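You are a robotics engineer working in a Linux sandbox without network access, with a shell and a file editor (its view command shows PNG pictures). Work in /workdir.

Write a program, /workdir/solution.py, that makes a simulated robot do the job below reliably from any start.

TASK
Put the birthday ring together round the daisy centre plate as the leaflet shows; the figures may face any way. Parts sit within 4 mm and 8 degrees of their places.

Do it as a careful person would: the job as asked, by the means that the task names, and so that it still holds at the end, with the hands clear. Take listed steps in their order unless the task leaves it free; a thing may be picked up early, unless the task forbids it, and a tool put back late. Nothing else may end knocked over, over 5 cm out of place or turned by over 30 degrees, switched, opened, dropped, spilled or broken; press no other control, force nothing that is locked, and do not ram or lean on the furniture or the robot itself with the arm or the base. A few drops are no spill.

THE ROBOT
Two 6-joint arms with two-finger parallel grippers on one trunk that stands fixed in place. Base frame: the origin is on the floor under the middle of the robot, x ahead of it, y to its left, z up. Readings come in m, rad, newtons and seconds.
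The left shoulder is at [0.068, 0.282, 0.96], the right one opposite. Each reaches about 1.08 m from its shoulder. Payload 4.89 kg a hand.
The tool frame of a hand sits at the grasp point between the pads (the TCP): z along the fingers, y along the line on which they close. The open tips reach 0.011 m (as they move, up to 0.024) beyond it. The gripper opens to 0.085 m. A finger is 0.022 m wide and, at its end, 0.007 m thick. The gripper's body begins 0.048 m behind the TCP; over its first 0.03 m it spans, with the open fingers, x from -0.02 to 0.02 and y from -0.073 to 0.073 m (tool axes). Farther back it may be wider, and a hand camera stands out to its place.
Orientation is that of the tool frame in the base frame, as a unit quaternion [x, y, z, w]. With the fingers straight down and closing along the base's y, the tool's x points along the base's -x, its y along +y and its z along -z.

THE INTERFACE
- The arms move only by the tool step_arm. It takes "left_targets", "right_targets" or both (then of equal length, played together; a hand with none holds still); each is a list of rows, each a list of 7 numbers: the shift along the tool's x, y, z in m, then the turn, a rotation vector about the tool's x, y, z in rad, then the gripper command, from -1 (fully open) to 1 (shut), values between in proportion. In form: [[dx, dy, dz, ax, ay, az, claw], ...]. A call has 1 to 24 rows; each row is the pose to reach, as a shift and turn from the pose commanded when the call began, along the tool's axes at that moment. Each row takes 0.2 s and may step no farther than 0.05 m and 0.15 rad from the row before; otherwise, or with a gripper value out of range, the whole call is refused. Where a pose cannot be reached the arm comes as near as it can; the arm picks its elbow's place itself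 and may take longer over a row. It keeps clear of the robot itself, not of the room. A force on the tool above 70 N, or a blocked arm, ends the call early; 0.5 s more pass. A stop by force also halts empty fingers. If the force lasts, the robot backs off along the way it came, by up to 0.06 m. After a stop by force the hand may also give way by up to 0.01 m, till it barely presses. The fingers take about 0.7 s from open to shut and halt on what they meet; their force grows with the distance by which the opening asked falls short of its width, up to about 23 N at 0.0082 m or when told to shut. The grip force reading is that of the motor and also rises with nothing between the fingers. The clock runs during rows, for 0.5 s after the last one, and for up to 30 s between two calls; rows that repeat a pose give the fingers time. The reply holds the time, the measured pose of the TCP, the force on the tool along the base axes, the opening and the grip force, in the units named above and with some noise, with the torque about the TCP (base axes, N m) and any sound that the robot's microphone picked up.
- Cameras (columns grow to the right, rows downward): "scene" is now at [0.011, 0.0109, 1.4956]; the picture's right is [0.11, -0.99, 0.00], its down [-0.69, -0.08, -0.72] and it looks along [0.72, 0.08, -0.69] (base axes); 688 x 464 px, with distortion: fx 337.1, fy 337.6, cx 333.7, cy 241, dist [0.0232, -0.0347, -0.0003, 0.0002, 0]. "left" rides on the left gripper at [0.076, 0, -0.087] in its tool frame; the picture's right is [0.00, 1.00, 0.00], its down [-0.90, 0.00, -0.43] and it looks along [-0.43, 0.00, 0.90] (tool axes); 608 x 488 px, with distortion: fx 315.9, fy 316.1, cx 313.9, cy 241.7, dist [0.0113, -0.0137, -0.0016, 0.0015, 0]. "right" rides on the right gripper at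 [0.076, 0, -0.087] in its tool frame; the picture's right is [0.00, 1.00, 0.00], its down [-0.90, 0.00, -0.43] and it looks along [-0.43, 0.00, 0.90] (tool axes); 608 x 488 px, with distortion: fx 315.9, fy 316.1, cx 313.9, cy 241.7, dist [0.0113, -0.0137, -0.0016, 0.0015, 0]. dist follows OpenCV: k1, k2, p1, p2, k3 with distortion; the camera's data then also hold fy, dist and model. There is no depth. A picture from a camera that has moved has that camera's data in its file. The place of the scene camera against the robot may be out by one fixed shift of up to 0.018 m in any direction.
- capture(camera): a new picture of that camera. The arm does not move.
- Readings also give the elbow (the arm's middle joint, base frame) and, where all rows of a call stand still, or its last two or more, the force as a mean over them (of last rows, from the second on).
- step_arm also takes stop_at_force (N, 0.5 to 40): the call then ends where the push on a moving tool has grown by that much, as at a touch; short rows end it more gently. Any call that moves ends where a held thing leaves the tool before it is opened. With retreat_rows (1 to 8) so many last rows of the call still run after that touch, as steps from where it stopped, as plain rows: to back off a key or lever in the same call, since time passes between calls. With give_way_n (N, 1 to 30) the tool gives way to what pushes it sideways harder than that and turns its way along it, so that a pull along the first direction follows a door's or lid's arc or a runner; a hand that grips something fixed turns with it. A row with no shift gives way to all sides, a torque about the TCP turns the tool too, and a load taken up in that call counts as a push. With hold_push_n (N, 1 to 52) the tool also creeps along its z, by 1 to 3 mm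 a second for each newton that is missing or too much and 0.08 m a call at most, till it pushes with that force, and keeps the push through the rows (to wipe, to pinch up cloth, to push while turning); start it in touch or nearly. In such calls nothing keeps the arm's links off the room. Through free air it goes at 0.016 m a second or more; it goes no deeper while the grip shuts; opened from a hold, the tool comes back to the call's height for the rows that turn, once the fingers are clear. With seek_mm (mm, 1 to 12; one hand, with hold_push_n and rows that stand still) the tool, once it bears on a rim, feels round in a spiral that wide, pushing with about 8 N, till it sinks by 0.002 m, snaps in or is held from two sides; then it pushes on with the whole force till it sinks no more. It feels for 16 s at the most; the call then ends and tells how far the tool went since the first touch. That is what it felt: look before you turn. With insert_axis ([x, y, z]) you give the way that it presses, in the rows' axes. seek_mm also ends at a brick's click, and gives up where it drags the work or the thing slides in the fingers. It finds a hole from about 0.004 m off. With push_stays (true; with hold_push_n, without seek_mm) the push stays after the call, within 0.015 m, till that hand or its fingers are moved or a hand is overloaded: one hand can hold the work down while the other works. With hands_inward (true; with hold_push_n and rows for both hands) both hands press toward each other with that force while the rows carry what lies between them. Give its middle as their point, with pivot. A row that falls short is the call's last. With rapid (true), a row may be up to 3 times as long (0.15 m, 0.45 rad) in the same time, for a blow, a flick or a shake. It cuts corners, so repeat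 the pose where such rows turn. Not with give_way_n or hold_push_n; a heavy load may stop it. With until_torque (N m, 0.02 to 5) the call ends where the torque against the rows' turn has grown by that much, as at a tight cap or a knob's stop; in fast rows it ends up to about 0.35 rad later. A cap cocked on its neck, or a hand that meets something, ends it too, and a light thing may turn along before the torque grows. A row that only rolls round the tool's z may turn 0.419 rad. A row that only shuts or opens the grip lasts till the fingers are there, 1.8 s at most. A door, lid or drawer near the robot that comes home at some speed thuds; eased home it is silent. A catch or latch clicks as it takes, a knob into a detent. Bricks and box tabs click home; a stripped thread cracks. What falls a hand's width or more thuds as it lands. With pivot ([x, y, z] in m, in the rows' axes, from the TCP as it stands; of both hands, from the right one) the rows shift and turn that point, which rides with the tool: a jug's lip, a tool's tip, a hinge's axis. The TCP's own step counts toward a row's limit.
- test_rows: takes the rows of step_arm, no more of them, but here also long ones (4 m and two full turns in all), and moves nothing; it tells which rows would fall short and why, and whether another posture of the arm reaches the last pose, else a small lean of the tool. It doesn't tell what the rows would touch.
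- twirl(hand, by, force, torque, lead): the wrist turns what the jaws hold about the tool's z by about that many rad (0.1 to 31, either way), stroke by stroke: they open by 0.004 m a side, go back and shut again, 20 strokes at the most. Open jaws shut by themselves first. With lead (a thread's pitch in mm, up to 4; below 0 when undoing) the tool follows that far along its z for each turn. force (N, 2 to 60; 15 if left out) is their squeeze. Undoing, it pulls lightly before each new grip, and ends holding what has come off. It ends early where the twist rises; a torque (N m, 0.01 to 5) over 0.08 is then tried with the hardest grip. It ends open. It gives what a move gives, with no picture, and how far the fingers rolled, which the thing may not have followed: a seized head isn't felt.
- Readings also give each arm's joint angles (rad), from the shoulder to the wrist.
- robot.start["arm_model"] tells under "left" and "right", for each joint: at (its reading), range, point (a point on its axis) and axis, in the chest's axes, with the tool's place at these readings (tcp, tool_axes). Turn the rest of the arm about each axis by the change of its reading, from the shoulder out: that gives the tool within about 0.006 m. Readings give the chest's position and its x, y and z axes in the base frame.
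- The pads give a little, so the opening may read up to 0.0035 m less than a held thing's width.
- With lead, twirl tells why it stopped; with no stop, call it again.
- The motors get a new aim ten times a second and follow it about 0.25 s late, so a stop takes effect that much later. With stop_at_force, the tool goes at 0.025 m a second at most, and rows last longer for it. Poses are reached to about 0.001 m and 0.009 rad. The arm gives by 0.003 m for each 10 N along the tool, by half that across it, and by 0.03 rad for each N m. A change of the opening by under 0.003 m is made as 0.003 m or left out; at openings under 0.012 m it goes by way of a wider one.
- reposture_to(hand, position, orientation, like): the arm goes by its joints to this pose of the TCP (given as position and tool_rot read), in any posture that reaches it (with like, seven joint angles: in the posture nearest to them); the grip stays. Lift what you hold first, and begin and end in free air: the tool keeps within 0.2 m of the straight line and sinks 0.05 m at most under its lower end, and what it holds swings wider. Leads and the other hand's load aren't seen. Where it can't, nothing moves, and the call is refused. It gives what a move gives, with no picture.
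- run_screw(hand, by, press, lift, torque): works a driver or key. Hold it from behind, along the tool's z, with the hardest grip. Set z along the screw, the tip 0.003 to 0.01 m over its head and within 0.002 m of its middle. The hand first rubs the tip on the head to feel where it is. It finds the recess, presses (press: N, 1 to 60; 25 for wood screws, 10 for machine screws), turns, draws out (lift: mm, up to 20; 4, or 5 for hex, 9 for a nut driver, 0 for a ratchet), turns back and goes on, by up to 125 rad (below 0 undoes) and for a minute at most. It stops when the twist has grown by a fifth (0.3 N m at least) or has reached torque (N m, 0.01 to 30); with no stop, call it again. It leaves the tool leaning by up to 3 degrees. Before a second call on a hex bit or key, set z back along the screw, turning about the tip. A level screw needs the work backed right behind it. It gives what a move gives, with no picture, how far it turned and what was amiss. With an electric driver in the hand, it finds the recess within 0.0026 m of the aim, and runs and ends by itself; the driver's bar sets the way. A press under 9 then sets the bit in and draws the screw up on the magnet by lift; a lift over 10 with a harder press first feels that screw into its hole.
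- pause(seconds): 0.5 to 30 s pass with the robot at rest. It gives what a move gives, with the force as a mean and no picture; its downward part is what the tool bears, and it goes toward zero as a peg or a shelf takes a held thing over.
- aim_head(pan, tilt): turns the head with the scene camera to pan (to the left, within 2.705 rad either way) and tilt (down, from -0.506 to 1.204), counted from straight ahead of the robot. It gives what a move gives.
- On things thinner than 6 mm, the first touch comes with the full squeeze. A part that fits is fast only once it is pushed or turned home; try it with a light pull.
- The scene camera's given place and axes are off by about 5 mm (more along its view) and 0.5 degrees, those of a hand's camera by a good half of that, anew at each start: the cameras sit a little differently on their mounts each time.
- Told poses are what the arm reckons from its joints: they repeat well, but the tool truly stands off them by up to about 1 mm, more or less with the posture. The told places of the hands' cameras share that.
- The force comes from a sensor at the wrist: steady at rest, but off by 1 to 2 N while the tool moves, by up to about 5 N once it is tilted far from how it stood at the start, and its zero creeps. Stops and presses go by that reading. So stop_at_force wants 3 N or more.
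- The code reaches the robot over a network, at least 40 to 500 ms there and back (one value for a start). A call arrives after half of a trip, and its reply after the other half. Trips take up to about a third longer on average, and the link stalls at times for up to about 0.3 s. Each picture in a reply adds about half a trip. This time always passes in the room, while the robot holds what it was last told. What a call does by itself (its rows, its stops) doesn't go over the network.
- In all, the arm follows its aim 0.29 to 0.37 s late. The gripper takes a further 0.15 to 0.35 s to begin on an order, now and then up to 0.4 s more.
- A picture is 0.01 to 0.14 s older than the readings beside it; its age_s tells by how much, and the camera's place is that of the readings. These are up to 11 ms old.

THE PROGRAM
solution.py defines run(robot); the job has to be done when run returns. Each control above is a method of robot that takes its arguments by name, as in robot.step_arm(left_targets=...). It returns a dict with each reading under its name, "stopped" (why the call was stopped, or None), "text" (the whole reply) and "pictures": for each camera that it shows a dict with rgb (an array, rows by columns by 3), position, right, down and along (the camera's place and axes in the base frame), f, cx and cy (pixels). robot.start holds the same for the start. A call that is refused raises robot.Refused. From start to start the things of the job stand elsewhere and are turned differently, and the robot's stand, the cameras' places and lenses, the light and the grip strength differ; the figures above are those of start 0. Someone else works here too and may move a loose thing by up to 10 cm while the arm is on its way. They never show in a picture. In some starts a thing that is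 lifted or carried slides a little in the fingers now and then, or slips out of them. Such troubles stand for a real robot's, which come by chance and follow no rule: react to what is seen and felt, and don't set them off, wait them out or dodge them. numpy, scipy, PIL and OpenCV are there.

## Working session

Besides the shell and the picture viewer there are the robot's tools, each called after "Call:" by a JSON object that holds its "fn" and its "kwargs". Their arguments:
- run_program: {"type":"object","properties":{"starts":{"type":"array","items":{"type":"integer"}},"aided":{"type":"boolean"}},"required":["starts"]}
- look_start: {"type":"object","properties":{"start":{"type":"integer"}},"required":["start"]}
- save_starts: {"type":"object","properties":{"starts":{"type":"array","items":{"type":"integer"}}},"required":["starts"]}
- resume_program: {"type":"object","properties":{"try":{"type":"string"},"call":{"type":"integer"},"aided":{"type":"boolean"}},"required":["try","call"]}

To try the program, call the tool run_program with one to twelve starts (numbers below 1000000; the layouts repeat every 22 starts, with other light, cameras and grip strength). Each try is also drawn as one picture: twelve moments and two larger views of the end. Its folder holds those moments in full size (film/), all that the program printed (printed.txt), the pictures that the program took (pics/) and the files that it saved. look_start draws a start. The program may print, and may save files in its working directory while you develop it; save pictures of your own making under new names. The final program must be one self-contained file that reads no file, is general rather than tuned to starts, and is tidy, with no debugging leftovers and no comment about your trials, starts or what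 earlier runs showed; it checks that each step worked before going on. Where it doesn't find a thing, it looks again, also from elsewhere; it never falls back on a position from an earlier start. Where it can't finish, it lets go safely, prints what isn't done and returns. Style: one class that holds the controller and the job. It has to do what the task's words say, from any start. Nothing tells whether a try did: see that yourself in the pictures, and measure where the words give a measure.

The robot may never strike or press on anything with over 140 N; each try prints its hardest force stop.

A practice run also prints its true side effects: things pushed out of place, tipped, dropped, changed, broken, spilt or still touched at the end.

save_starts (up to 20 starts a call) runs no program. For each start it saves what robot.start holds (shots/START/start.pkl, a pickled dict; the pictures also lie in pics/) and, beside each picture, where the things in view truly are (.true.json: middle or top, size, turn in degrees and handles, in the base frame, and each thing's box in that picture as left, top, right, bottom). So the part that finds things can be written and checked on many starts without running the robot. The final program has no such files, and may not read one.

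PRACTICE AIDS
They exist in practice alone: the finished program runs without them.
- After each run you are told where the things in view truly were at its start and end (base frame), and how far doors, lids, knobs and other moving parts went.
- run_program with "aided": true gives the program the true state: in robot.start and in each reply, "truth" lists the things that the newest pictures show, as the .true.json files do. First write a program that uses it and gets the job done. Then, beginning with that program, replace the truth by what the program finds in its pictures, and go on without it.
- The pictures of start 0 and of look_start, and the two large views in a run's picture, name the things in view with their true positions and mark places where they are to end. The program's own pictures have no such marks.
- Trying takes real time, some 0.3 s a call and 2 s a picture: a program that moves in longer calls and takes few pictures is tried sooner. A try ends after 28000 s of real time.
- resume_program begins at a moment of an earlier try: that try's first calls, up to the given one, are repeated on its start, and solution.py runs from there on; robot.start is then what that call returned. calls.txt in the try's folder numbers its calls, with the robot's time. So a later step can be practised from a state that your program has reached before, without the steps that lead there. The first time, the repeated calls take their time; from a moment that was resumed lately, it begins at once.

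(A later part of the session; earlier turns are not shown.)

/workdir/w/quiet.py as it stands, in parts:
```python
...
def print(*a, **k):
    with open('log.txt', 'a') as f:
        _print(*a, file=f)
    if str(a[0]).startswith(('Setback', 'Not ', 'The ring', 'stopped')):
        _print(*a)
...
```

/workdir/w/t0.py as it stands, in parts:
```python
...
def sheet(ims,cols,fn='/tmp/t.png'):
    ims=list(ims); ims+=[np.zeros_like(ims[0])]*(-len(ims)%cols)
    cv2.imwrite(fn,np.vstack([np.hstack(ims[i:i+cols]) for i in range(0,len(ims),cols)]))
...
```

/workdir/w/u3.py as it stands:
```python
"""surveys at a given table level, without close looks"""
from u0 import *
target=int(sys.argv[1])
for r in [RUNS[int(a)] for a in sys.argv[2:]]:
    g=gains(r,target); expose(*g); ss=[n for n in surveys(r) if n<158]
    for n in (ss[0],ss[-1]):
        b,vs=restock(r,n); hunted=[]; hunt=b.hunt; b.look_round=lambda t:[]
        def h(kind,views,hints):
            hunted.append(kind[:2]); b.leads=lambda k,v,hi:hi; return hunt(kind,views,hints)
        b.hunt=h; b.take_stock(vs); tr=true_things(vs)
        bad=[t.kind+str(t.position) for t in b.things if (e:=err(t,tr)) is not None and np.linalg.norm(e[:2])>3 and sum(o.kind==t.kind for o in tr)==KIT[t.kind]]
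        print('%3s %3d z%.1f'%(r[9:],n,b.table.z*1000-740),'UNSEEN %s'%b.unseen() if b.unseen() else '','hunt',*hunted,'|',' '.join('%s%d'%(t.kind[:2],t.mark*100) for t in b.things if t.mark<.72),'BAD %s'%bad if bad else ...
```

```bash
cd /workdir/w; cp sol.py plain_v4.py; cp sol.py ../solution.py; awk 'length>120' sol.py | wc -l; timeout 280 python u3.py 0 0 5 10 14; timeout 280 python u3.py 40 1 8 12
```

```text
0
 58   1 z0.3  hunt he | da70  cl 8057 0.60 0.50 2
 58 144 z0.3  hunt | fi62 la60  cl 8043 0.60 0.50 2
157   1 z0.1  hunt |   cl 9909 0.60 0.50 2
157  85 z0.1  hunt |   cl 10277 0.60 0.50 2
226   1 z-0.1  hunt |   cl 8979 0.60 0.50 2
226  73 z-0.1  hunt | fi65  cl 9008 0.60 0.50 2
 58   1 z0.1  hunt | da70  cl 8072 0.60 0.50 2
 58  75 z0.1  hunt | fi60 la69 da68  cl 8102 0.60 0.50 2
110   1 z0.2  hunt |   cl 9104 0.60 0.50 2
110  73 z0.2  hunt | fi70  cl 8884 0.60 0.50 2
223   1 z0.9  hunt |   cl 10252 0.60 0.50 2
223 108 z0.9  hunt | fi65  cl 8754 0.60 0.50 2
229   1 z-0.1  hunt |   cl 8923 0.60 0.50 2
229  71 z-0.1  hunt | fi71  cl 8921 0.60 0.50 2
```

Call:
{"fn": "run_program", "kwargs": {"starts": [300,301,302,303,304,305,306,307,308,309,310]}}

```text
start 300: the program ran to its end; ended at 770 s after 387 calls; force stops 0; side effects: none; picture: runs/037_start300/film.png
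truly, at the start (base frame, m): daisy centre plate middle [0.819, 0.167, 0.75], turned 0.0 degrees; green ring piece middle [0.85, 0.345, 0.75], turned 0.0 degrees; brass candle holder middle [0.948, 0.165, 0.752], turned -70.0 degrees; cream candle middle [0.863, -0.084, 0.779], turned -86.0 degrees; heart figure middle [0.651, -0.024, 0.764], turned 67.0 degrees; yellow ring piece middle [0.677, 0.339, 0.75], turned 2.0 degrees; brass candle holder middle [0.634, -0.284, 0.752], turned -107.0 degrees; cream candle middle [0.867, -0.137, 0.779], turned -86.0 degrees; daisy figure middle [0.982, -0.049, 0.767], turned -66.0 degrees; orange ring piece middle [0.958, 0.338, 0.75], turned 0.0 degrees; brass candle holder middle [0.702, -0.008, 0.752], turned -73.0 degrees; cream candle middle [0.871, -0.19, 0.779], turned -86.0 degrees; ladybird figure middle [0.908, 0.028, 0.77], turned -101.0 degrees; blue ring piece middle [0.764, 0.345, 0.75], turned 0.0 degrees; brass candle holder middle [0.662, -0.108, 0.752], turned 111.0 degrees; cream candle middle [0.875, -0.243, 0.779], turned -86.0 degrees
truly, at the end (base frame, m): daisy centre plate middle [0.82, 0.166, 0.75], turned 0.0 degrees; green ring piece middle [0.739, 0.166, 0.75], turned -180.0 degrees; brass candle holder middle [0.855, 0.249, 0.759], turned -53.0 degrees; cream candle middle [0.903, 0.131, 0.787], turned -65.0 degrees; heart figure middle [0.736, 0.132, 0.771], turned 31.0 degrees; yellow ring piece middle [0.819, 0.085, 0.75], turned -90.0 degrees; brass candle holder middle [0.785, 0.083, 0.759], turned -82.0 degrees; cream candle middle [0.856, 0.249, 0.787], turned -48.0 degrees; daisy figure middle [0.853, 0.083, 0.774], turned -16.0 degrees; orange ring piece middle [0.9, 0.166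, 0.75], turned 0.0 degrees; brass candle holder middle [0.736, 0.2, 0.759], turned -46.0 degrees; cream candle middle [0.736, 0.2, 0.787], turned -45.0 degrees; ladybird figure middle [0.902, 0.2, 0.777], turned 0.0 degrees; blue ring piece middle [0.82, 0.247, 0.75], turned 90.0 degrees; brass candle holder middle [0.903, 0.131, 0.759], turned 143.0 degrees; cream candle middle [0.785, 0.083, 0.787], turned -66.0 degrees
The ring is complete.

start 301: the program ran to its end; ended at 570 s after 338 calls; force stops 0; side effects: none; picture: runs/037_start301/film.png
truly, at the start (base frame, m): daisy centre plate middle [0.859, 0.183, 0.75], turned 2.0 degrees; green ring piece middle [0.897, 0.467, 0.75], turned 4.0 degrees; brass candle holder middle [0.711, 0.304, 0.752], turned -66.0 degrees; cream candle middle [0.857, 0.034, 0.779], turned -90.0 degrees; heart figure middle [0.949, 0.005, 0.764], turned 126.0 degrees; yellow ring piece middle [0.676, 0.448, 0.75], turned 1.0 degrees; brass candle holder middle [0.711, 0.095, 0.752], turned 32.0 degrees; cream candle middle [0.857, -0.019, 0.779], turned -90.0 degrees; daisy figure middle [0.676, -0.14, 0.767], turned -160.0 degrees; orange ring piece middle [1.034, 0.467, 0.75], turned -19.0 degrees; brass candle holder middle [0.737, -0.125, 0.756], turned 13.0 degrees; cream candle middle [0.857, -0.072, 0.779], turned -90.0 degrees; ladybird figure middle [0.704, -0.014, 0.77], turned -50.0 degrees; blue ring piece middle [0.78, 0.427, 0.75], turned 1.0 degrees; brass candle holder middle [0.729, 0.251, 0.752], turned 59.0 degrees; cream candle middle [0.857, -0.125, 0.779], turned -90.0 degrees
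truly, at the end (base frame, m): daisy centre plate middle [0.86, 0.183, 0.75], turned 2.0 degrees; green ring piece middle [0.779, 0.18, 0.75], turned -178.0 degrees; brass candle holder middle [0.828, 0.099, 0.759], turned -92.0 degrees; cream candle middle [0.945, 0.153, 0.787], turned -86.0 degrees; heart figure middle [0.778, 0.145, 0.771], turned 165.0 degrees; yellow ring piece middle [0.863, 0.103, 0.75], turned -88.0 degrees; cream candle middle [0.776, 0.214, 0.787], turned -65.0 degrees; daisy figure middle [0.897, 0.102, 0.774], turned 165.0 degrees; orange ring piece middle [0.94, 0.187, 0.75], turned 3.0 degrees; brass candle holder middle [0.776, 0.215, 0.759], turned -3.0 degrees; cream candle middle [0.828, 0.099, 0.787], turned -85.0 degrees; ladybird figure middle [0.94, 0.222, 0.777], turned 0.0 degrees; blue ring piece middle [0.856, 0.264, 0.75], turned 93.0 degrees; brass candle holder middle [0.891, 0.268, 0.759], turned 62.0 degrees; cream candle middle [0.891, 0.268, 0.787], turned -65.0 degrees; fir figure middle [0.822, 0.265, 0.778], turned 44.0 degrees
The ring is complete.

start 302: the program ran to its end; ended at 685 s after 327 calls; force stops 0; side effects: none; picture: runs/037_start302/film.png
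truly, at the start (base frame, m): daisy centre plate middle [0.81, 0.116, 0.75], turned -90.0 degrees; green ring piece middle [0.856, 0.338, 0.75], turned 3.0 degrees; brass candle holder middle [0.694, 0.032, 0.752], turned 122.0 degrees; cream candle middle [0.855, -0.069, 0.779], turned -90.0 degrees; heart figure middle [0.971, 0.056, 0.764], turned -1.0 degrees; yellow ring piece middle [0.638, 0.369, 0.75], turned 151.0 degrees; brass candle holder middle [0.923, -0.175, 0.752], turned 114.0 degrees; cream candle middle [0.855, -0.122, 0.779], turned -90.0 degrees; daisy figure middle [0.642, -0.073, 0.767], turned 16.0 degrees; orange ring piece middle [0.958, 0.304, 0.75], turned 177.0 degrees; brass candle holder middle [0.885, -0.003, 0.752], turned -130.0 degrees; cream candle middle [0.856, -0.175, 0.779], turned -90.0 degrees; ladybird figure middle [0.64, -0.119, 0.77], turned -38.0 degrees; blue ring piece middle [0.758, 0.34, 0.75], turned 1.0 degrees; brass candle holder middle [0.979, -0.11, 0.752], turned 61.0 degrees; cream candle middle [0.856, -0.228, 0.779], turned -90.0 degrees
truly, at the end (base frame, m): daisy centre plate middle [0.81, 0.115, 0.75], turned -89.0 degrees; green ring piece middle [0.811, 0.034, 0.75], turned -89.0 degrees; brass candle holder middle [0.893, 0.08, 0.759], turned 109.0 degrees; cream candle middle [0.844, 0.198, 0.787], turned -72.0 degrees; heart figure middle [0.846, 0.033, 0.771], turned -15.0 degrees; yellow ring piece middle [0.891, 0.115, 0.75], turned 0.0 degrees; brass candle holder middle [0.728, 0.149, 0.759], turned 127.0 degrees; cream candle middle [0.893, 0.081, 0.787], turned -77.0 degrees; daisy figure middle [0.893, 0.15, 0.774], turned -15.0 degrees; orange ring piece middle [0.809, 0.196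, 0.75], turned 90.0 degrees; brass candle holder middle [0.844, 0.198, 0.759], turned -68.0 degrees; cream candle middle [0.777, 0.031, 0.787], turned -72.0 degrees; ladybird figure middle [0.774, 0.198, 0.777], turned 0.0 degrees; blue ring piece middle [0.73, 0.115, 0.75], turned 180.0 degrees; brass candle holder middle [0.777, 0.031, 0.759], turned 53.0 degrees; cream candle middle [0.728, 0.149, 0.787], turned -67.0 degrees
The ring is complete.

start 303: the program ran to its end; ended at 627 s after 355 calls; force stops 0; side effects: none; picture: runs/037_start303/film.png
truly, at the start (base frame, m): daisy centre plate middle [0.688, 0.1, 0.75], turned 152.0 degrees; green ring piece middle [0.752, 0.332, 0.75], turned 171.0 degrees; brass candle holder middle [0.923, -0.024, 0.752], turned 147.0 degrees; cream candle middle [0.856, -0.094, 0.779], turned -92.0 degrees; heart figure middle [0.959, -0.237, 0.764], turned -78.0 degrees; yellow ring piece middle [0.645, 0.392, 0.75], turned -178.0 degrees; brass candle holder middle [0.662, -0.072, 0.752], turned -19.0 degrees; cream candle middle [0.855, -0.147, 0.779], turned -92.0 degrees; daisy figure middle [0.948, -0.19, 0.767], turned 9.0 degrees; orange ring piece middle [0.949, 0.357, 0.75], turned -39.0 degrees; brass candle holder middle [0.654, -0.237, 0.752], turned -179.0 degrees; cream candle middle [0.853, -0.2, 0.779], turned -92.0 degrees; ladybird figure middle [0.881, 0.052, 0.77], turned 39.0 degrees; blue ring piece middle [0.901, 0.137, 0.75], turned -83.0 degrees; brass candle holder middle [0.67, -0.185, 0.752], turned -78.0 degrees; cream candle middle [0.852, -0.253, 0.779], turned -92.0 degrees
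truly, at the end (base frame, m): daisy centre plate middle [0.716, 0.101, 0.75], turned 151.0 degrees; green ring piece middle [0.645, 0.14, 0.75], turned 151.0 degrees; brass candle holder middle [0.66, 0.172, 0.759], turned 157.0 degrees; cream candle middle [0.785, 0.158, 0.787], turned -73.0 degrees; heart figure middle [0.627, 0.111, 0.771], turned 30.0 degrees; yellow ring piece middle [0.677, 0.03, 0.75], turned -118.0 degrees; brass candle holder middle [0.773, 0.031, 0.759], turned 10.0 degrees; cream candle middle [0.645, 0.044, 0.787], turned -78.0 degrees; daisy figure middle [0.706, 0.012, 0.774], turned 30.0 degrees; orange ring piece middle [0.787, 0.062, 0.75], turned -29.0 degrees; brass candle holder middle [0.785, 0.158, 0.759], turned -149.0 degrees; cream candle middle [0.66, 0.172, 0.787], turned -61.0 degrees; ladybird figure middle [0.805, 0.092, 0.777], turned -15.0 degrees; blue ring piece middle [0.754, 0.172, 0.75], turned 62.0 degrees; brass candle holder middle [0.645, 0.045, 0.759], turned -39.0 degrees; cream candle middle [0.773, 0.03, 0.787], turned -61.0 degrees
The ring is complete.

start 304: the program ran to its end; ended at 1069 s after 495 calls; force stops 0; side effects: none; picture: runs/037_start304/film.png
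truly, at the start (base frame, m): daisy centre plate middle [0.916, 0.112, 0.75], turned 84.0 degrees; green ring piece middle [0.85, 0.345, 0.75], turned 0.0 degrees; brass candle holder middle [0.645, 0.193, 0.752], turned -10.0 degrees; cream candle middle [0.883, -0.102, 0.779], turned -81.0 degrees; heart figure middle [0.793, 0.189, 0.764], turned -170.0 degrees; yellow ring piece middle [0.672, 0.35, 0.75], turned 3.0 degrees; brass candle holder middle [0.69, -0.14, 0.752], turned -73.0 degrees; cream candle middle [0.891, -0.154, 0.779], turned -81.0 degrees; daisy figure middle [0.721, -0.014, 0.767], turned -1.0 degrees; orange ring piece middle [0.976, 0.338, 0.75], turned -33.0 degrees; brass candle holder middle [0.716, 0.189, 0.752], turned -113.0 degrees; cream candle middle [0.9, -0.206, 0.779], turned -81.0 degrees; ladybird figure middle [0.633, 0.054, 0.77], turned 179.0 degrees; blue ring piece middle [0.764, 0.372, 0.75], turned 2.0 degrees; brass candle holder middle [0.659, -0.255, 0.752], turned -116.0 degrees; cream candle middle [0.908, -0.259, 0.779], turned -81.0 degrees
truly, at the end (base frame, m): daisy centre plate middle [0.896, 0.113, 0.75], turned 85.0 degrees; green ring piece middle [0.903, 0.193, 0.75], turned 84.0 degrees; brass candle holder middle [0.937, 0.193, 0.759], turned 2.0 degrees; cream candle middle [0.976, 0.07, 0.787], turned -66.0 degrees; heart figure middle [0.869, 0.199, 0.771], turned 180.0 degrees; yellow ring piece middle [0.815, 0.121, 0.75], turned 174.0 degrees; brass candle holder middle [0.816, 0.156, 0.759], turned -105.0 degrees; cream candle middle [0.937, 0.193, 0.787], turned -46.0 degrees; daisy figure middle [0.809, 0.087, 0.774], turned -16.0 degrees; orange ring piece middle [0.888, 0.033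, 0.75], turned -96.0 degrees; brass candle holder middle [0.854, 0.034, 0.759], turned -117.0 degrees; cream candle middle [0.855, 0.034, 0.787], turned -60.0 degrees; ladybird figure middle [0.922, 0.027, 0.777], turned 150.0 degrees; blue ring piece middle [0.976, 0.105, 0.75], turned -5.0 degrees; brass candle holder middle [0.976, 0.071, 0.759], turned -98.0 degrees; cream candle middle [0.816, 0.156, 0.787], turned -54.0 degrees
Setback: the yellow has shifted too far in the fingers
Setback: the blue slipped out of the fingers
Setback: the fingers did not close on the holder
The ring is complete.

start 305: the program ran to its end; ended at 683 s after 359 calls; force stops 0; side effects: none; picture: runs/037_start305/film.png
truly, at the start (base frame, m): daisy centre plate middle [0.777, 0.161, 0.75], turned -85.0 degrees; green ring piece middle [0.851, 0.419, 0.75], turned 1.0 degrees; brass candle holder middle [0.652, 0.182, 0.752], turned -118.0 degrees; cream candle middle [0.759, 0.014, 0.779], turned -88.0 degrees; heart figure middle [0.897, -0.2, 0.764], turned -74.0 degrees; yellow ring piece middle [0.652, 0.414, 0.75], turned 1.0 degrees; brass candle holder middle [0.955, 0.046, 0.752], turned -91.0 degrees; cream candle middle [0.761, -0.039, 0.779], turned -88.0 degrees; daisy figure middle [0.89, 0.023, 0.767], turned -167.0 degrees; orange ring piece middle [0.956, 0.386, 0.75], turned 177.0 degrees; brass candle holder middle [0.827, 0.007, 0.752], turned 174.0 degrees; cream candle middle [0.762, -0.092, 0.779], turned -88.0 degrees; ladybird figure middle [0.797, -0.09, 0.77], turned 80.0 degrees; blue ring piece middle [0.757, 0.367, 0.75], turned -7.0 degrees; brass candle holder middle [0.746, -0.22, 0.752], turned 168.0 degrees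; cream candle middle [0.764, -0.145, 0.779], turned -88.0 degrees
truly, at the end (base frame, m): daisy centre plate middle [0.777, 0.16, 0.75], turned -85.0 degrees; green ring piece middle [0.696, 0.153, 0.75], turned -176.0 degrees; brass candle holder middle [0.75, 0.074, 0.759], turned -97.0 degrees; cream candle middle [0.692, 0.187, 0.787], turned -87.0 degrees; heart figure middle [0.697, 0.119, 0.771], turned 30.0 degrees; yellow ring piece middle [0.784, 0.08, 0.75], turned -85.0 degrees; brass candle holder middle [0.805, 0.246, 0.759], turned -66.0 degrees; cream candle middle [0.862, 0.133, 0.787], turned -72.0 degrees; daisy figure middle [0.819, 0.08, 0.774], turned -150.0 degrees; orange ring piece middle [0.857, 0.168, 0.75], turned 5.0 degrees; brass candle holder middle [0.692, 0.187, 0.759], turned 159.0 degrees; cream candle middle [0.804, 0.245, 0.787], turned -58.0 degrees; ladybird figure middle [0.856, 0.202, 0.777], turned 0.0 degrees; blue ring piece middle [0.77, 0.241, 0.75], turned 95.0 degrees; brass candle holder middle [0.862, 0.133, 0.759], turned 172.0 degrees; cream candle middle [0.751, 0.074, 0.787], turned -62.0 degrees
The ring is complete.

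start 306: the program ran to its end; ended at 695 s after 376 calls; force stops 0; side effects: none; picture: runs/037_start306/film.png
truly, at the start (base frame, m): daisy centre plate middle [0.822, 0.137, 0.75], turned 93.0 degrees; green ring piece middle [0.865, 0.379, 0.75], turned -2.0 degrees; brass candle holder middle [0.688, -0.004, 0.752], turned -100.0 degrees; cream candle middle [0.857, -0.066, 0.779], turned -90.0 degrees; heart figure middle [0.786, -0.303, 0.764], turned 49.0 degrees; yellow ring piece middle [0.666, 0.301, 0.75], turned 5.0 degrees; brass candle holder middle [0.686, 0.158, 0.752], turned -108.0 degrees; cream candle middle [0.857, -0.119, 0.779], turned -90.0 degrees; daisy figure middle [0.929, -0.187, 0.767], turned 45.0 degrees; orange ring piece middle [1.005, 0.396, 0.75], turned -74.0 degrees; brass candle holder middle [0.883, 0.002, 0.752], turned -101.0 degrees; cream candle middle [0.857, -0.172, 0.779], turned -90.0 degrees; ladybird figure middle [0.969, 0.054, 0.77], turned -29.0 degrees; blue ring piece middle [0.764, 0.345, 0.75], turned 0.0 degrees; brass candle holder middle [0.874, -0.357, 0.752], turned -16.0 degrees; cream candle middle [0.857, -0.225, 0.779], turned -90.0 degrees
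truly, at the end (base frame, m): daisy centre plate middle [0.823, 0.136, 0.75], turned 93.0 degrees; green ring piece middle [0.742, 0.132, 0.75], turned -178.0 degrees; brass candle holder middle [0.907, 0.106, 0.759], turned -54.0 degrees; cream candle middle [0.854, 0.222, 0.787], turned -64.0 degrees; heart figure middle [0.741, 0.097, 0.771], turned 30.0 degrees; yellow ring piece middle [0.827, 0.055, 0.75], turned -87.0 degrees; brass candle holder middle [0.738, 0.166, 0.759], turned -140.0 degrees; cream candle middle [0.907, 0.105, 0.787], turned -82.0 degrees; daisy figure middle [0.862, 0.054, 0.774], turned 15.0 degrees; orange ring piece middle [0.904, 0.14, 0.75], turned 2.0 degrees; brass candle holder middle [0.854, 0.221, 0.759], turned -57.0 degrees; cream candle middle [0.792, 0.051, 0.787], turned -74.0 degrees; ladybird figure middle [0.904, 0.175, 0.777], turned -1.0 degrees; blue ring piece middle [0.819, 0.217, 0.75], turned 93.0 degrees; brass candle holder middle [0.792, 0.051, 0.759], turned 19.0 degrees; cream candle middle [0.738, 0.167, 0.787], turned -67.0 degrees
truly, parts that move: door lever turns from 0 (shut) to 40 (open) degrees: -0 at the start, -0 to -0 on the way, -0 at the end
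Setback: the yellow is not where it was
The ring is complete.

start 307: the program ran to its end; ended at 838 s after 419 calls; force stops 0; side effects: none; picture: runs/037_start307/film.png
truly, at the start (base frame, m): daisy centre plate middle [0.898, 0.121, 0.75], turned -79.0 degrees; green ring piece middle [0.85, 0.345, 0.75], turned 0.0 degrees; brass candle holder middle [0.757, 0.094, 0.752], turned 23.0 degrees; cream candle middle [0.857, -0.066, 0.779], turned -90.0 degrees; heart figure middle [0.798, -0.28, 0.764], turned 36.0 degrees; yellow ring piece middle [0.679, 0.354, 0.75], turned 0.0 degrees; brass candle holder middle [0.921, -0.01, 0.752], turned -145.0 degrees; cream candle middle [0.857, -0.119, 0.779], turned -90.0 degrees; daisy figure middle [0.698, 0.13, 0.767], turned -51.0 degrees; orange ring piece middle [0.958, 0.35, 0.75], turned -17.0 degrees; brass candle holder middle [0.709, 0.018, 0.752], turned 85.0 degrees; cream candle middle [0.857, -0.172, 0.779], turned -90.0 degrees; ladybird figure middle [0.647, -0.043, 0.77], turned 131.0 degrees; blue ring piece middle [0.764, 0.345, 0.75], turned 0.0 degrees; brass candle holder middle [0.959, -0.149, 0.752], turned 74.0 degrees; cream candle middle [0.857, -0.225, 0.779], turned -90.0 degrees
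truly, at the end (base frame, m): daisy centre plate middle [0.897, 0.12, 0.75], turned -79.0 degrees; green ring piece middle [0.818, 0.105, 0.75], turned -170.0 degrees; brass candle holder middle [0.88, 0.033, 0.759], turned 6.0 degrees; cream candle middle [0.986, 0.102, 0.787], turned -76.0 degrees; heart figure middle [0.821, 0.071, 0.771], turned 30.0 degrees; yellow ring piece middle [0.913, 0.041, 0.75], turned -79.0 degrees; brass candle holder middle [0.916, 0.208, 0.759], turned -68.0 degrees; cream candle middle [0.916, 0.208, 0.787], turned -64.0 degrees; daisy figure middle [0.947, 0.045, 0.774], turned -15.0 degrees; orange ring piece middle [0.976, 0.136, 0.75], turned 11.0 degrees; brass candle holder middle [0.986, 0.102, 0.759], turned 81.0 degrees; cream candle middle [0.88, 0.033, 0.787], turned -63.0 degrees; ladybird figure middle [0.971, 0.17, 0.777], turned 165.0 degrees; blue ring piece middle [0.882, 0.199, 0.75], turned 101.0 degrees; brass candle holder middle [0.81, 0.139, 0.759], turned 98.0 degrees; cream candle middle [0.81, 0.139, 0.787], turned -57.0 degrees
Setback: the blue has shifted too far in the fingers
The ring is complete.

start 308: the program ran to its end; ended at 725 s after 384 calls; force stops 0; side effects: none; picture: runs/037_start308/film.png
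truly, at the start (base frame, m): daisy centre plate middle [0.881, 0.132, 0.75], turned -176.0 degrees; green ring piece middle [0.85, 0.345, 0.75], turned 0.0 degrees; brass candle holder middle [0.624, -0.163, 0.752], turned 109.0 degrees; cream candle middle [0.808, -0.073, 0.779], turned -85.0 degrees; heart figure middle [0.729, -0.013, 0.764], turned 161.0 degrees; yellow ring piece middle [0.656, 0.368, 0.75], turned 1.0 degrees; brass candle holder middle [0.662, 0.188, 0.752], turned -7.0 degrees; cream candle middle [0.813, -0.126, 0.779], turned -85.0 degrees; daisy figure middle [0.883, -0.117, 0.767], turned -20.0 degrees; orange ring piece middle [0.977, 0.348, 0.75], turned -5.0 degrees; brass candle holder middle [0.757, 0.04, 0.752], turned -52.0 degrees; cream candle middle [0.818, -0.178, 0.779], turned -85.0 degrees; ladybird figure middle [0.916, -0.173, 0.77], turned 109.0 degrees; blue ring piece middle [0.759, 0.354, 0.75], turned 0.0 degrees; brass candle holder middle [0.924, -0.274, 0.752], turned 61.0 degrees; cream candle middle [0.822, -0.231, 0.779], turned -85.0 degrees
truly, at the end (base frame, m): daisy centre plate middle [0.88, 0.132, 0.75], turned -176.0 degrees; green ring piece middle [0.8, 0.127, 0.75], turned -176.0 degrees; brass candle holder middle [0.851, 0.048, 0.759], turned 124.0 degrees; cream candle middle [0.966, 0.104, 0.787], turned -82.0 degrees; heart figure middle [0.8, 0.093, 0.771], turned 165.0 degrees; yellow ring piece middle [0.885, 0.052, 0.75], turned -87.0 degrees; brass candle holder middle [0.795, 0.162, 0.759], turned -36.0 degrees; cream candle middle [0.795, 0.162, 0.787], turned -66.0 degrees; daisy figure middle [0.92, 0.052, 0.774], turned 30.0 degrees; orange ring piece middle [0.961, 0.138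, 0.75], turned 5.0 degrees; brass candle holder middle [0.966, 0.104, 0.759], turned -65.0 degrees; cream candle middle [0.909, 0.219, 0.787], turned -48.0 degrees; ladybird figure middle [0.96, 0.173, 0.777], turned 180.0 degrees; blue ring piece middle [0.875, 0.213, 0.75], turned 94.0 degrees; brass candle holder middle [0.909, 0.218, 0.759], turned 110.0 degrees; cream candle middle [0.852, 0.048, 0.787], turned -54.0 degrees
The ring is complete.

start 309: the program ran to its end; ended at 875 s after 426 calls; force stops 0; side effects: none; picture: runs/037_start309/film.png
truly, at the start (base frame, m): daisy centre plate middle [0.756, 0.13, 0.75], turned -5.0 degrees; green ring piece middle [0.933, 0.228, 0.75], turned -10.0 degrees; brass candle holder middle [0.966, 0.057, 0.752], turned 86.0 degrees; cream candle middle [0.857, -0.066, 0.779], turned -90.0 degrees; heart figure middle [0.864, 0.006, 0.764], turned -175.0 degrees; yellow ring piece middle [0.666, 0.363, 0.75], turned -1.0 degrees; brass candle holder middle [0.678, -0.263, 0.752], turned 114.0 degrees; cream candle middle [0.857, -0.119, 0.779], turned -90.0 degrees; daisy figure middle [0.831, -0.289, 0.767], turned 80.0 degrees; orange ring piece middle [1.01, 0.382, 0.75], turned 96.0 degrees; brass candle holder middle [0.717, 0.004, 0.752], turned 17.0 degrees; cream candle middle [0.857, -0.172, 0.779], turned -90.0 degrees; ladybird figure middle [0.64, -0.086, 0.77], turned -17.0 degrees; blue ring piece middle [0.8, 0.37, 0.75], turned 19.0 degrees; brass candle holder middle [0.92, -0.132, 0.752], turned 71.0 degrees; cream candle middle [0.857, -0.225, 0.779], turned -90.0 degrees
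truly, at the end (base frame, m): daisy centre plate middle [0.756, 0.129, 0.75], turned -5.0 degrees; green ring piece middle [0.676, 0.136, 0.75], turned 175.0 degrees; brass candle holder middle [0.714, 0.049, 0.759], turned 97.0 degrees; cream candle middle [0.797, 0.209, 0.787], turned -63.0 degrees; heart figure middle [0.67, 0.103, 0.771], turned 165.0 degrees; yellow ring piece middle [0.748, 0.048, 0.75], turned -95.0 degrees; brass candle holder middle [0.797, 0.208, 0.759], turned 159.0 degrees; cream candle middle [0.677, 0.171, 0.787], turned -78.0 degrees; daisy figure middle [0.782, 0.043, 0.774], turned 30.0 degrees; orange ring piece middle [0.836, 0.122, 0.75], turned -5.0 degrees; brass candle holder middle [0.835, 0.088, 0.759], turned -53.0 degrees; cream candle middle [0.713, 0.049, 0.787], turned -73.0 degrees; ladybird figure middle [0.841, 0.157, 0.777], turned -15.0 degrees; blue ring piece middle [0.763, 0.209, 0.75], turned 85.0 degrees; brass candle holder middle [0.677, 0.171, 0.759], turned 102.0 degrees; cream candle middle [0.835, 0.087, 0.787], turned -67.0 degrees
The ring is complete.

start 310: the program ran to its end; ended at 796 s after 410 calls; force stops 0; side effects: none; picture: runs/037_start310/film.png
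truly, at the start (base frame, m): daisy centre plate middle [0.692, 0.112, 0.75], turned -170.0 degrees; green ring piece middle [0.787, 0.361, 0.75], turned 172.0 degrees; brass candle holder middle [0.614, -0.106, 0.752], turned -82.0 degrees; cream candle middle [0.857, -0.066, 0.779], turned -90.0 degrees; heart figure middle [0.959, -0.087, 0.764], turned 128.0 degrees; yellow ring piece middle [0.687, 0.393, 0.75], turned 3.0 degrees; brass candle holder middle [0.684, -0.092, 0.752], turned 76.0 degrees; cream candle middle [0.857, -0.119, 0.779], turned -90.0 degrees; daisy figure middle [0.887, 0.015, 0.767], turned -155.0 degrees; orange ring piece middle [0.96, 0.377, 0.75], turned 167.0 degrees; brass candle holder middle [0.651, -0.265, 0.752], turned -10.0 degrees; cream candle middle [0.857, -0.172, 0.779], turned -90.0 degrees; ladybird figure middle [1.014, -0.001, 0.77], turned 53.0 degrees; blue ring piece middle [0.899, 0.124, 0.75], turned -87.0 degrees; brass candle holder middle [0.663, -0.021, 0.752], turned 157.0 degrees; cream candle middle [0.857, -0.225, 0.779], turned -90.0 degrees
truly, at the end (base frame, m): daisy centre plate middle [0.717, 0.113, 0.75], turned -170.0 degrees; green ring piece middle [0.704, 0.192, 0.75], turned 100.0 degrees; brass candle holder middle [0.806, 0.093, 0.759], turned -96.0 degrees; cream candle middle [0.738, 0.201, 0.787], turned -58.0 degrees; heart figure middle [0.669, 0.188, 0.771], turned -150.0 degrees; yellow ring piece middle [0.637, 0.099, 0.75], turned -170.0 degrees; brass candle holder middle [0.629, 0.133, 0.759], turned 54.0 degrees; cream candle middle [0.629, 0.133, 0.787], turned -77.0 degrees; daisy figure middle [0.641, 0.065, 0.774], turned -150.0 degrees; orange ring piece middle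 [0.73, 0.033, 0.75], turned -81.0 degrees; brass candle holder middle [0.696, 0.025, 0.759], turned 10.0 degrees; cream candle middle [0.696, 0.024, 0.787], turned -64.0 degrees; ladybird figure middle [0.764, 0.036, 0.777], turned -15.0 degrees; blue ring piece middle [0.798, 0.126, 0.75], turned 10.0 degrees; brass candle holder middle [0.738, 0.201, 0.759], turned -97.0 degrees; cream candle middle [0.807, 0.093, 0.787], turned -61.0 degrees
Setback: the green slipped out of the fingers
The ring is complete.
```

```bash
cd /workdir/w; cat v2.py; python v2.py 37 300,.82,.166 301,.86,.183 302,.81,.115 303,.716,.101 304,.896,.113 305,.777,.16 306,.823,.136 307,.897,.12 308,.88,.132 309,.756,.129 310,.717,.113; cat /tmp/w8.log | tr ';' '\n' | grep -A0 ERR; tail -c 700 /tmp/w8.log; grep -l -i "door" ../shots/*/pics/*.true.json | head -30
```

```text
"""final ring of each run, from the last survey"""
import sys,glob,json,re,numpy as np,cv2
from PIL import Image
def proj(j,p):
    A=np.c_[j['right'],j['down'],j['along']]; q=(np.array(p)-j['position'])@A
    return np.array([q[0]/q[2]*j['f']+j['cx'],q[1]/q[2]*j['f']+j['cy']]),q[2]
tiles=[]
args=sys.argv[2:]
for a in args:
    s,x,y=a.split(','); c=np.array([float(x),float(y),0.765])
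    fs=sorted(glob.glob(f'/workdir/runs/{sys.argv[1]}_start{s}/pics/*_left.png')+glob.glob(f'/workdir/runs/{sys.argv[1]}_start{s}/pics/*_right.png'))[-13:]
    best=None
    for f in fs:
        j=json.load(open(f.replace('.png','.json')))
        pts=[proj(j,c+(0.12*np.cos(t),0.12*np.sin(t),0)) for t in np.arange(12)*np.pi/6]
        u=np.array([p[0] for p in pts]); z=min(p[1] for p in pts)
        if z<0.05: continue
        bad=np.sum((u[:,0]<0)|(u[:,0]>608)|(u[:,1]<0)|(u[:,1]>310))
        sc=bad*100-np.ptp(u[:,1])*0.2
        if best is None or sc<best[0]: best=(sc,f,u)
    im=np.array(Image.open(best[1]).convert('RGB')); u=best[2]; m=(u.max(0)+u.min(0))/2; h=np.ptp(u,axis=0).max()/2+15
    k=220/h; T=np.float32([[k,0,220-k*m[0]],[0,k,220-k*m[1]]])
    t=cv2.warpAffine(im,T,(440,440),flags=cv2.INTER_CUBIC); cv2.putText(t,s,(5,25),0,0.9,(255,0,255),2); tiles.append(t)
while len(tiles)%3: tiles.append(np.zeros_like(tiles[0]))
Image.fromarray(np.vstack([np.hstack(tiles[i:i+3]) for i in range(0,len(tiles),3)])).save('b.png')
 105 17 ERR the daisy or the heart cannot be reached [('blue', array([0.9 , 0.19])), ('daisy', array([ 0.97, -0.27]))] pla>>:l0.0(0) yel:l1.9(-15) gre:l0.4(7) blu:l0.4(8) ora:l0.3(8) hol:r0.0(0) hol:r0.0(0) hol:l0.0(0) hol:r1.0(15)
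7 18; 68 20 30; 69 16 17; 70 18 21; 71 20 23; 72 18 26; 73 17 15; 74 19 20; 75 17 23; 76 17 27; 77 21 14; 78 18 22; 79 18 28; 80 18 17; 81 18 25; 82 17 14; 83 18 20; 84 20 19; 85 18 14; 86 18 14; 87 18 24; 88 19 22; 89 17 15; 90 19 19; 91 18 14; 92 18 20; 93 21 29; 94 18 18; 95 17 13; 96 21 22; 97 19 20; 98 17 15; 99 19 13; 100 18 17; 101 18 15; 102 20 17; 103 17 13; 104 17 12; 105 17 ERR the daisy or the heart cannot be reached [('blue', array([0.9 , 0.19])), ('daisy', array([ 0.97, -0.27]))] pla>>:l0.0(0) yel:l1.9(-15) gre:l0.4(7) blu:l0.4(8) ora:l0.3(8) hol:r0.0(0) hol:r0.0(0) hol:l0.0(0) hol:r1.0(15)
106 18 26; 107 19 15; 108 18 15; 109 19 19; 110 19 21; 111 20 17; 112 20 22; 113 16 12; Traceback (most recent call last):
  File "/workdir/w/v2.py", line 21, in <module>
    im=np.array(Image.open(best[1]).convert('RGB')); u=best[2]; m=(u.max(0)+u.min(0))/2; h=np.ptp(u,axis=0).max()/2+15
                           ~~~~^^^
TypeError: 'NoneType' object is not subscriptable
```

View /workdir/runs/037_start306/film.png

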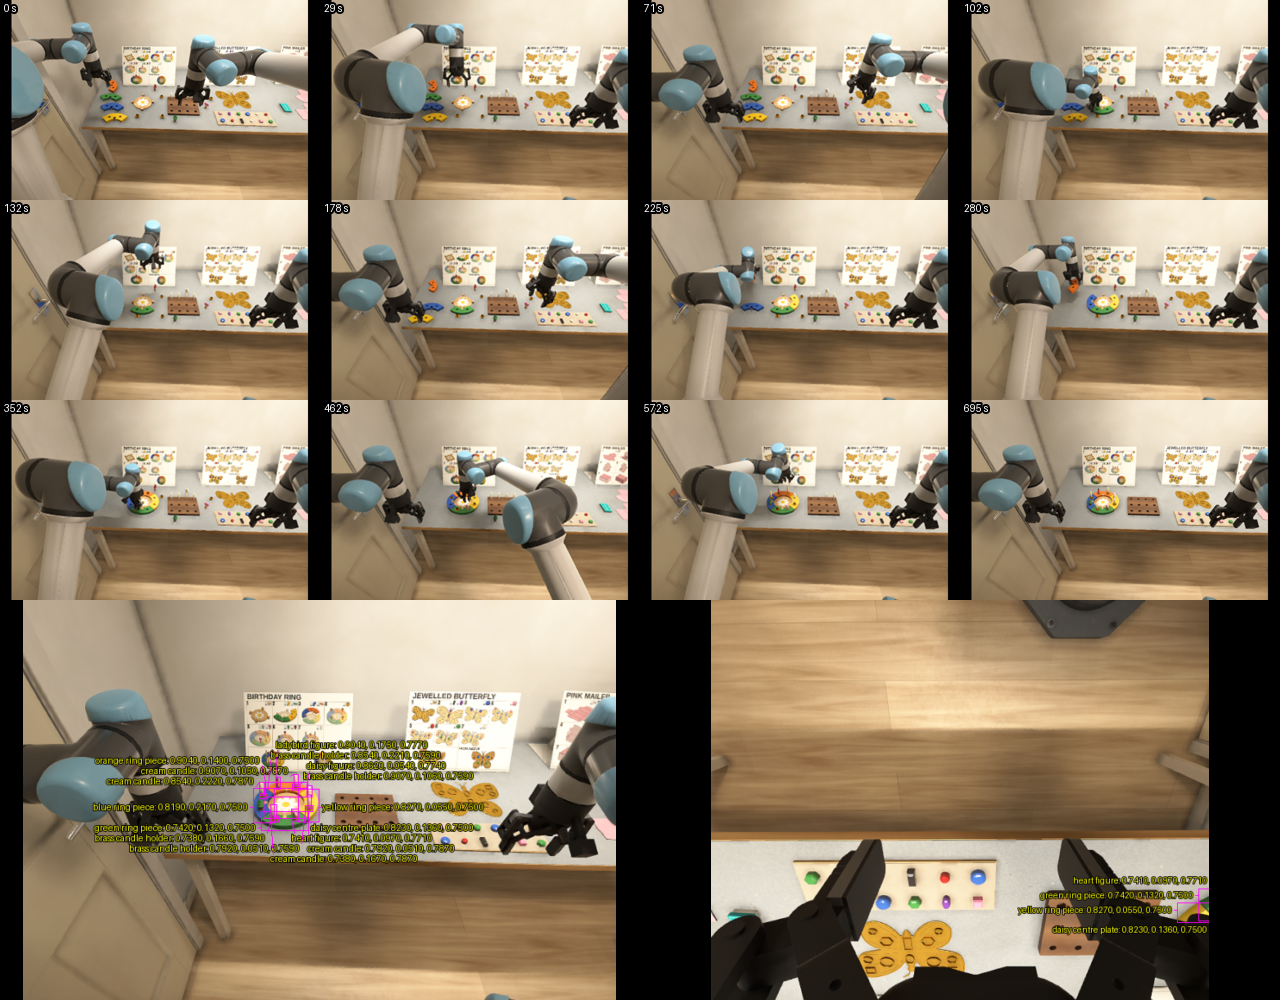

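```bash
cd /workdir/w; python v2.py 037 300,.82,.166 301,.86,.183 302,.81,.115 303,.716,.101 304,.896,.113 305,.777,.16 306,.823,.136 307,.897,.12 308,.88,.132 309,.756,.129 310,.717,.113; head -5 ../runs/037_start306/calls.txt; ls ../runs/037_start306 ../runs/037_start306/film; cat ../runs/037_start306/pics/000_scene.json; grep -il "lever" ../runs/*/*.txt | head; ls *.py | tr '\n' ' '; grep -l -i "door\|handle\b" *.py | head -20
```

```text
1 2.6 s step_arm
2 4.2 s step_arm
3 4.2 s capture
4 6.3 s step_arm
5 6.4 s capture
../runs/037_start306:
calls.txt
film
film.png
pics
printed.txt
solution.py

../runs/037_start306/film:
00_0s.png
01_29s.png
02_71s.png
03_102s.png
04_132s.png
05_178s.png
06_225s.png
07_280s.png
08_352s.png
09_462s.png
10_572s.png
11_695s.png
{"position": [0.0121, 0.0037, 1.4966], "right": [0.0372, -0.9993, 0.0], "down": [-0.6864, -0.0256, -0.7268], "along": [0.7263, 0.027, -0.6868], "f": 355.9, "cx": 333.7, "cy": 241.0, "fy": 356.4, "dist": [0.0232, -0.0347, -0.0003, 0.0002, 0], "model": "radial", "age_s": 0.095}base.py c1.py dbg.py dev.py e1.py e2.py ed.py kin0.py m1.py m2.py m3.py m4.py m5.py m6.py mont.py plain_v1.py plain_v2.py plain_v3.py plain_v4.py quiet.py r0.py r1.py r2.py r3.py r4.py r5.py r6.py r7.py sol.py sol_before_tidy.py t.py t0.py t1.py t10.py t11.py t12.py t13.py t14.py t15.py t16.py t17.py t18.py t19.py t2.py t20.py t21.py t22.py t23.py t3.py t4.py t5.py t6.py t7.py t8.py t9.py tile.py u0.py u1.py u2.py u3.py u4.py u5.py v1.py v2.py w1.py w2.py w3.py w4.py w5.py w6.py w7.py w8.py x_drop.py x_drop2.py x_rescue.py x_tilt.py plain_v1.py
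plain_v2.py
plain_v3.py
plain_v4.py
sol.py
sol_before_tidy.py
```

View /workdir/w/b.png

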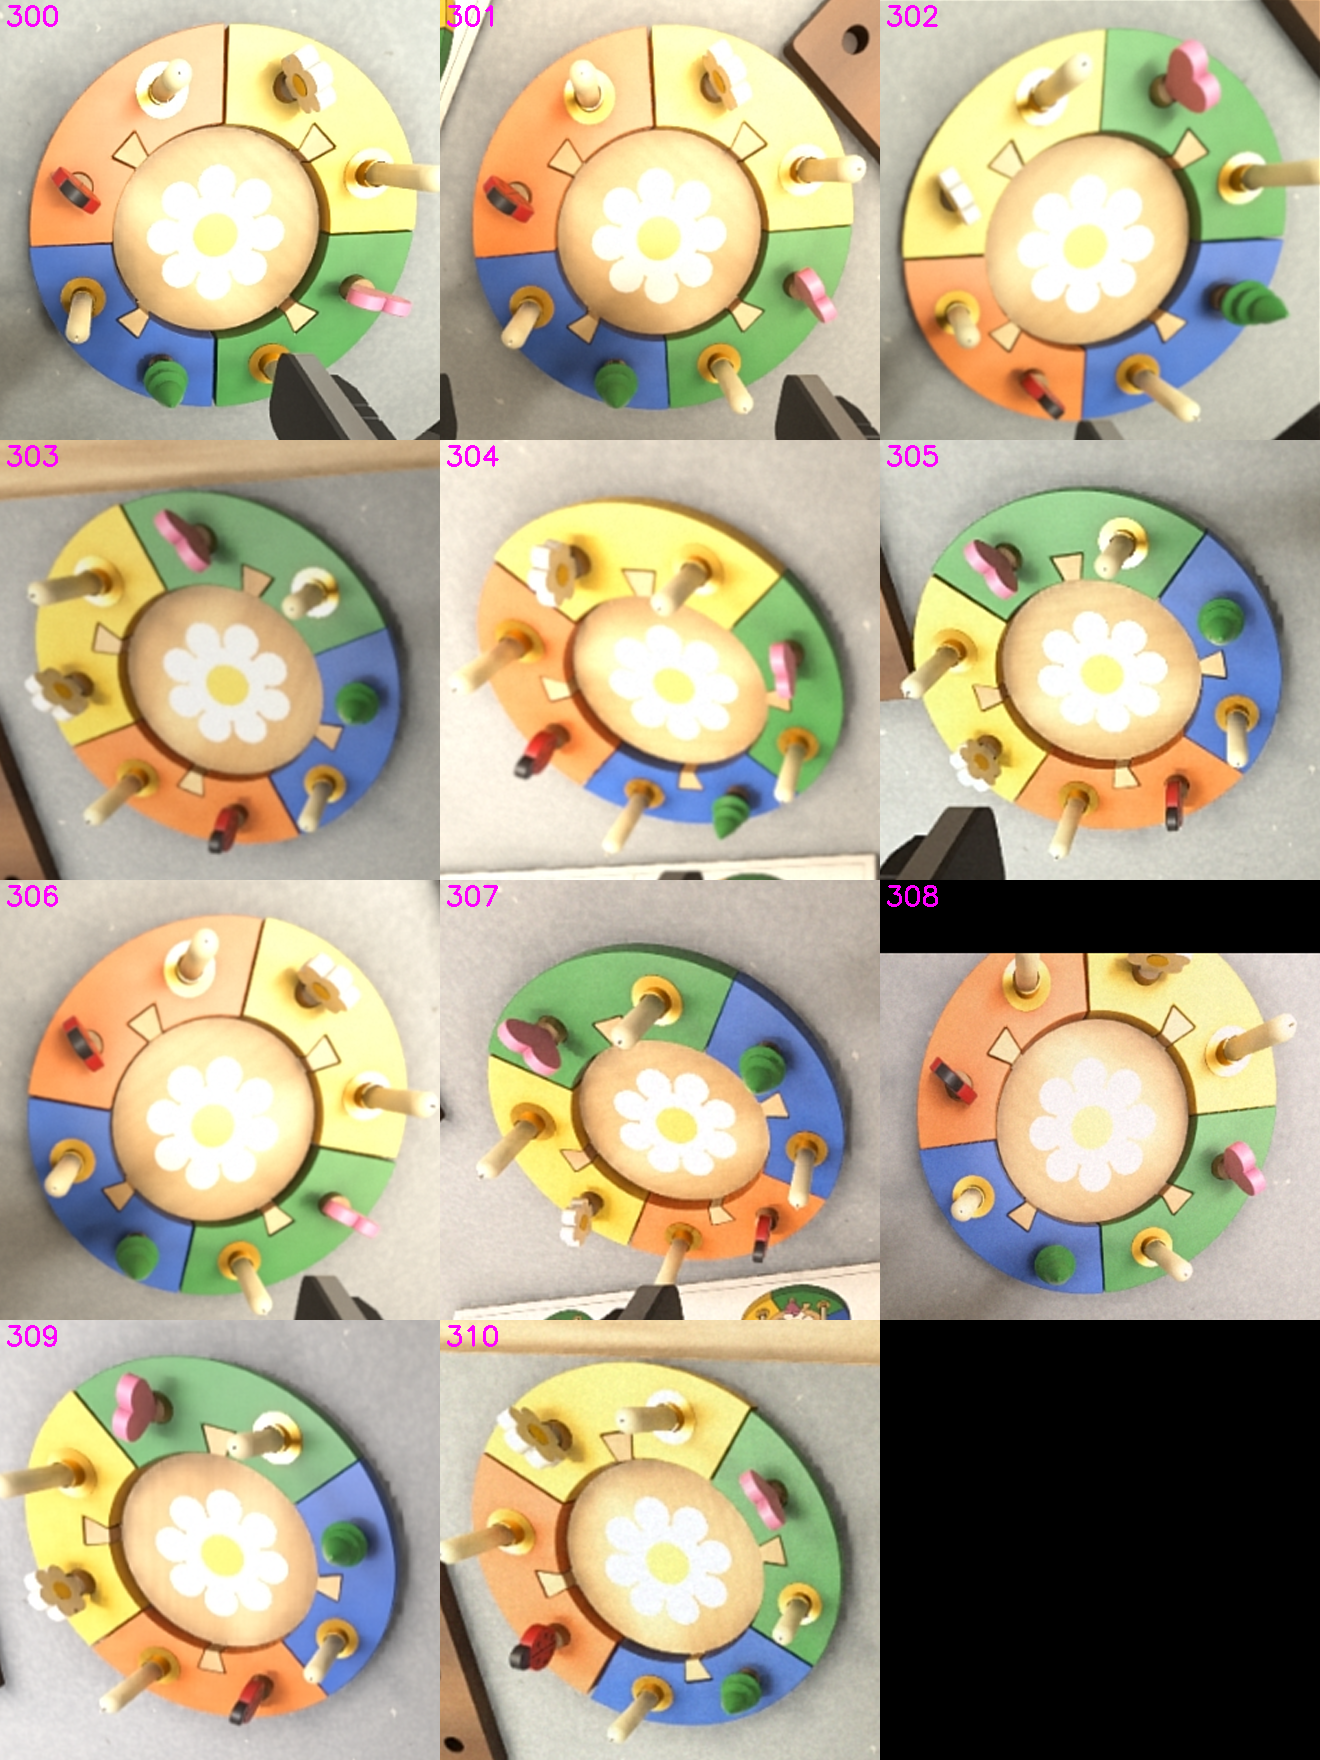

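```bash
cd /workdir/w; python -c "
from t0 import *
ims=[cv2.resize(cv2.imread('../runs/037_start306/film/'+f)[130:330,:260],None,fx=2.4,fy=2.4) for f in ('00_0s.png','04_132s.png','05_178s.png','06_225s.png','10_572s.png','11_695s.png')]
print(cv2.imread('../runs/037_start306/film/00_0s.png').shape)
sheet(ims,3,'a.png')"; grep -h -i -o '"name": "[^"]*\(door\|lever\)[^"]*"' -r ../shots | sort | uniq -c
```

```text
(400, 640, 3)
```

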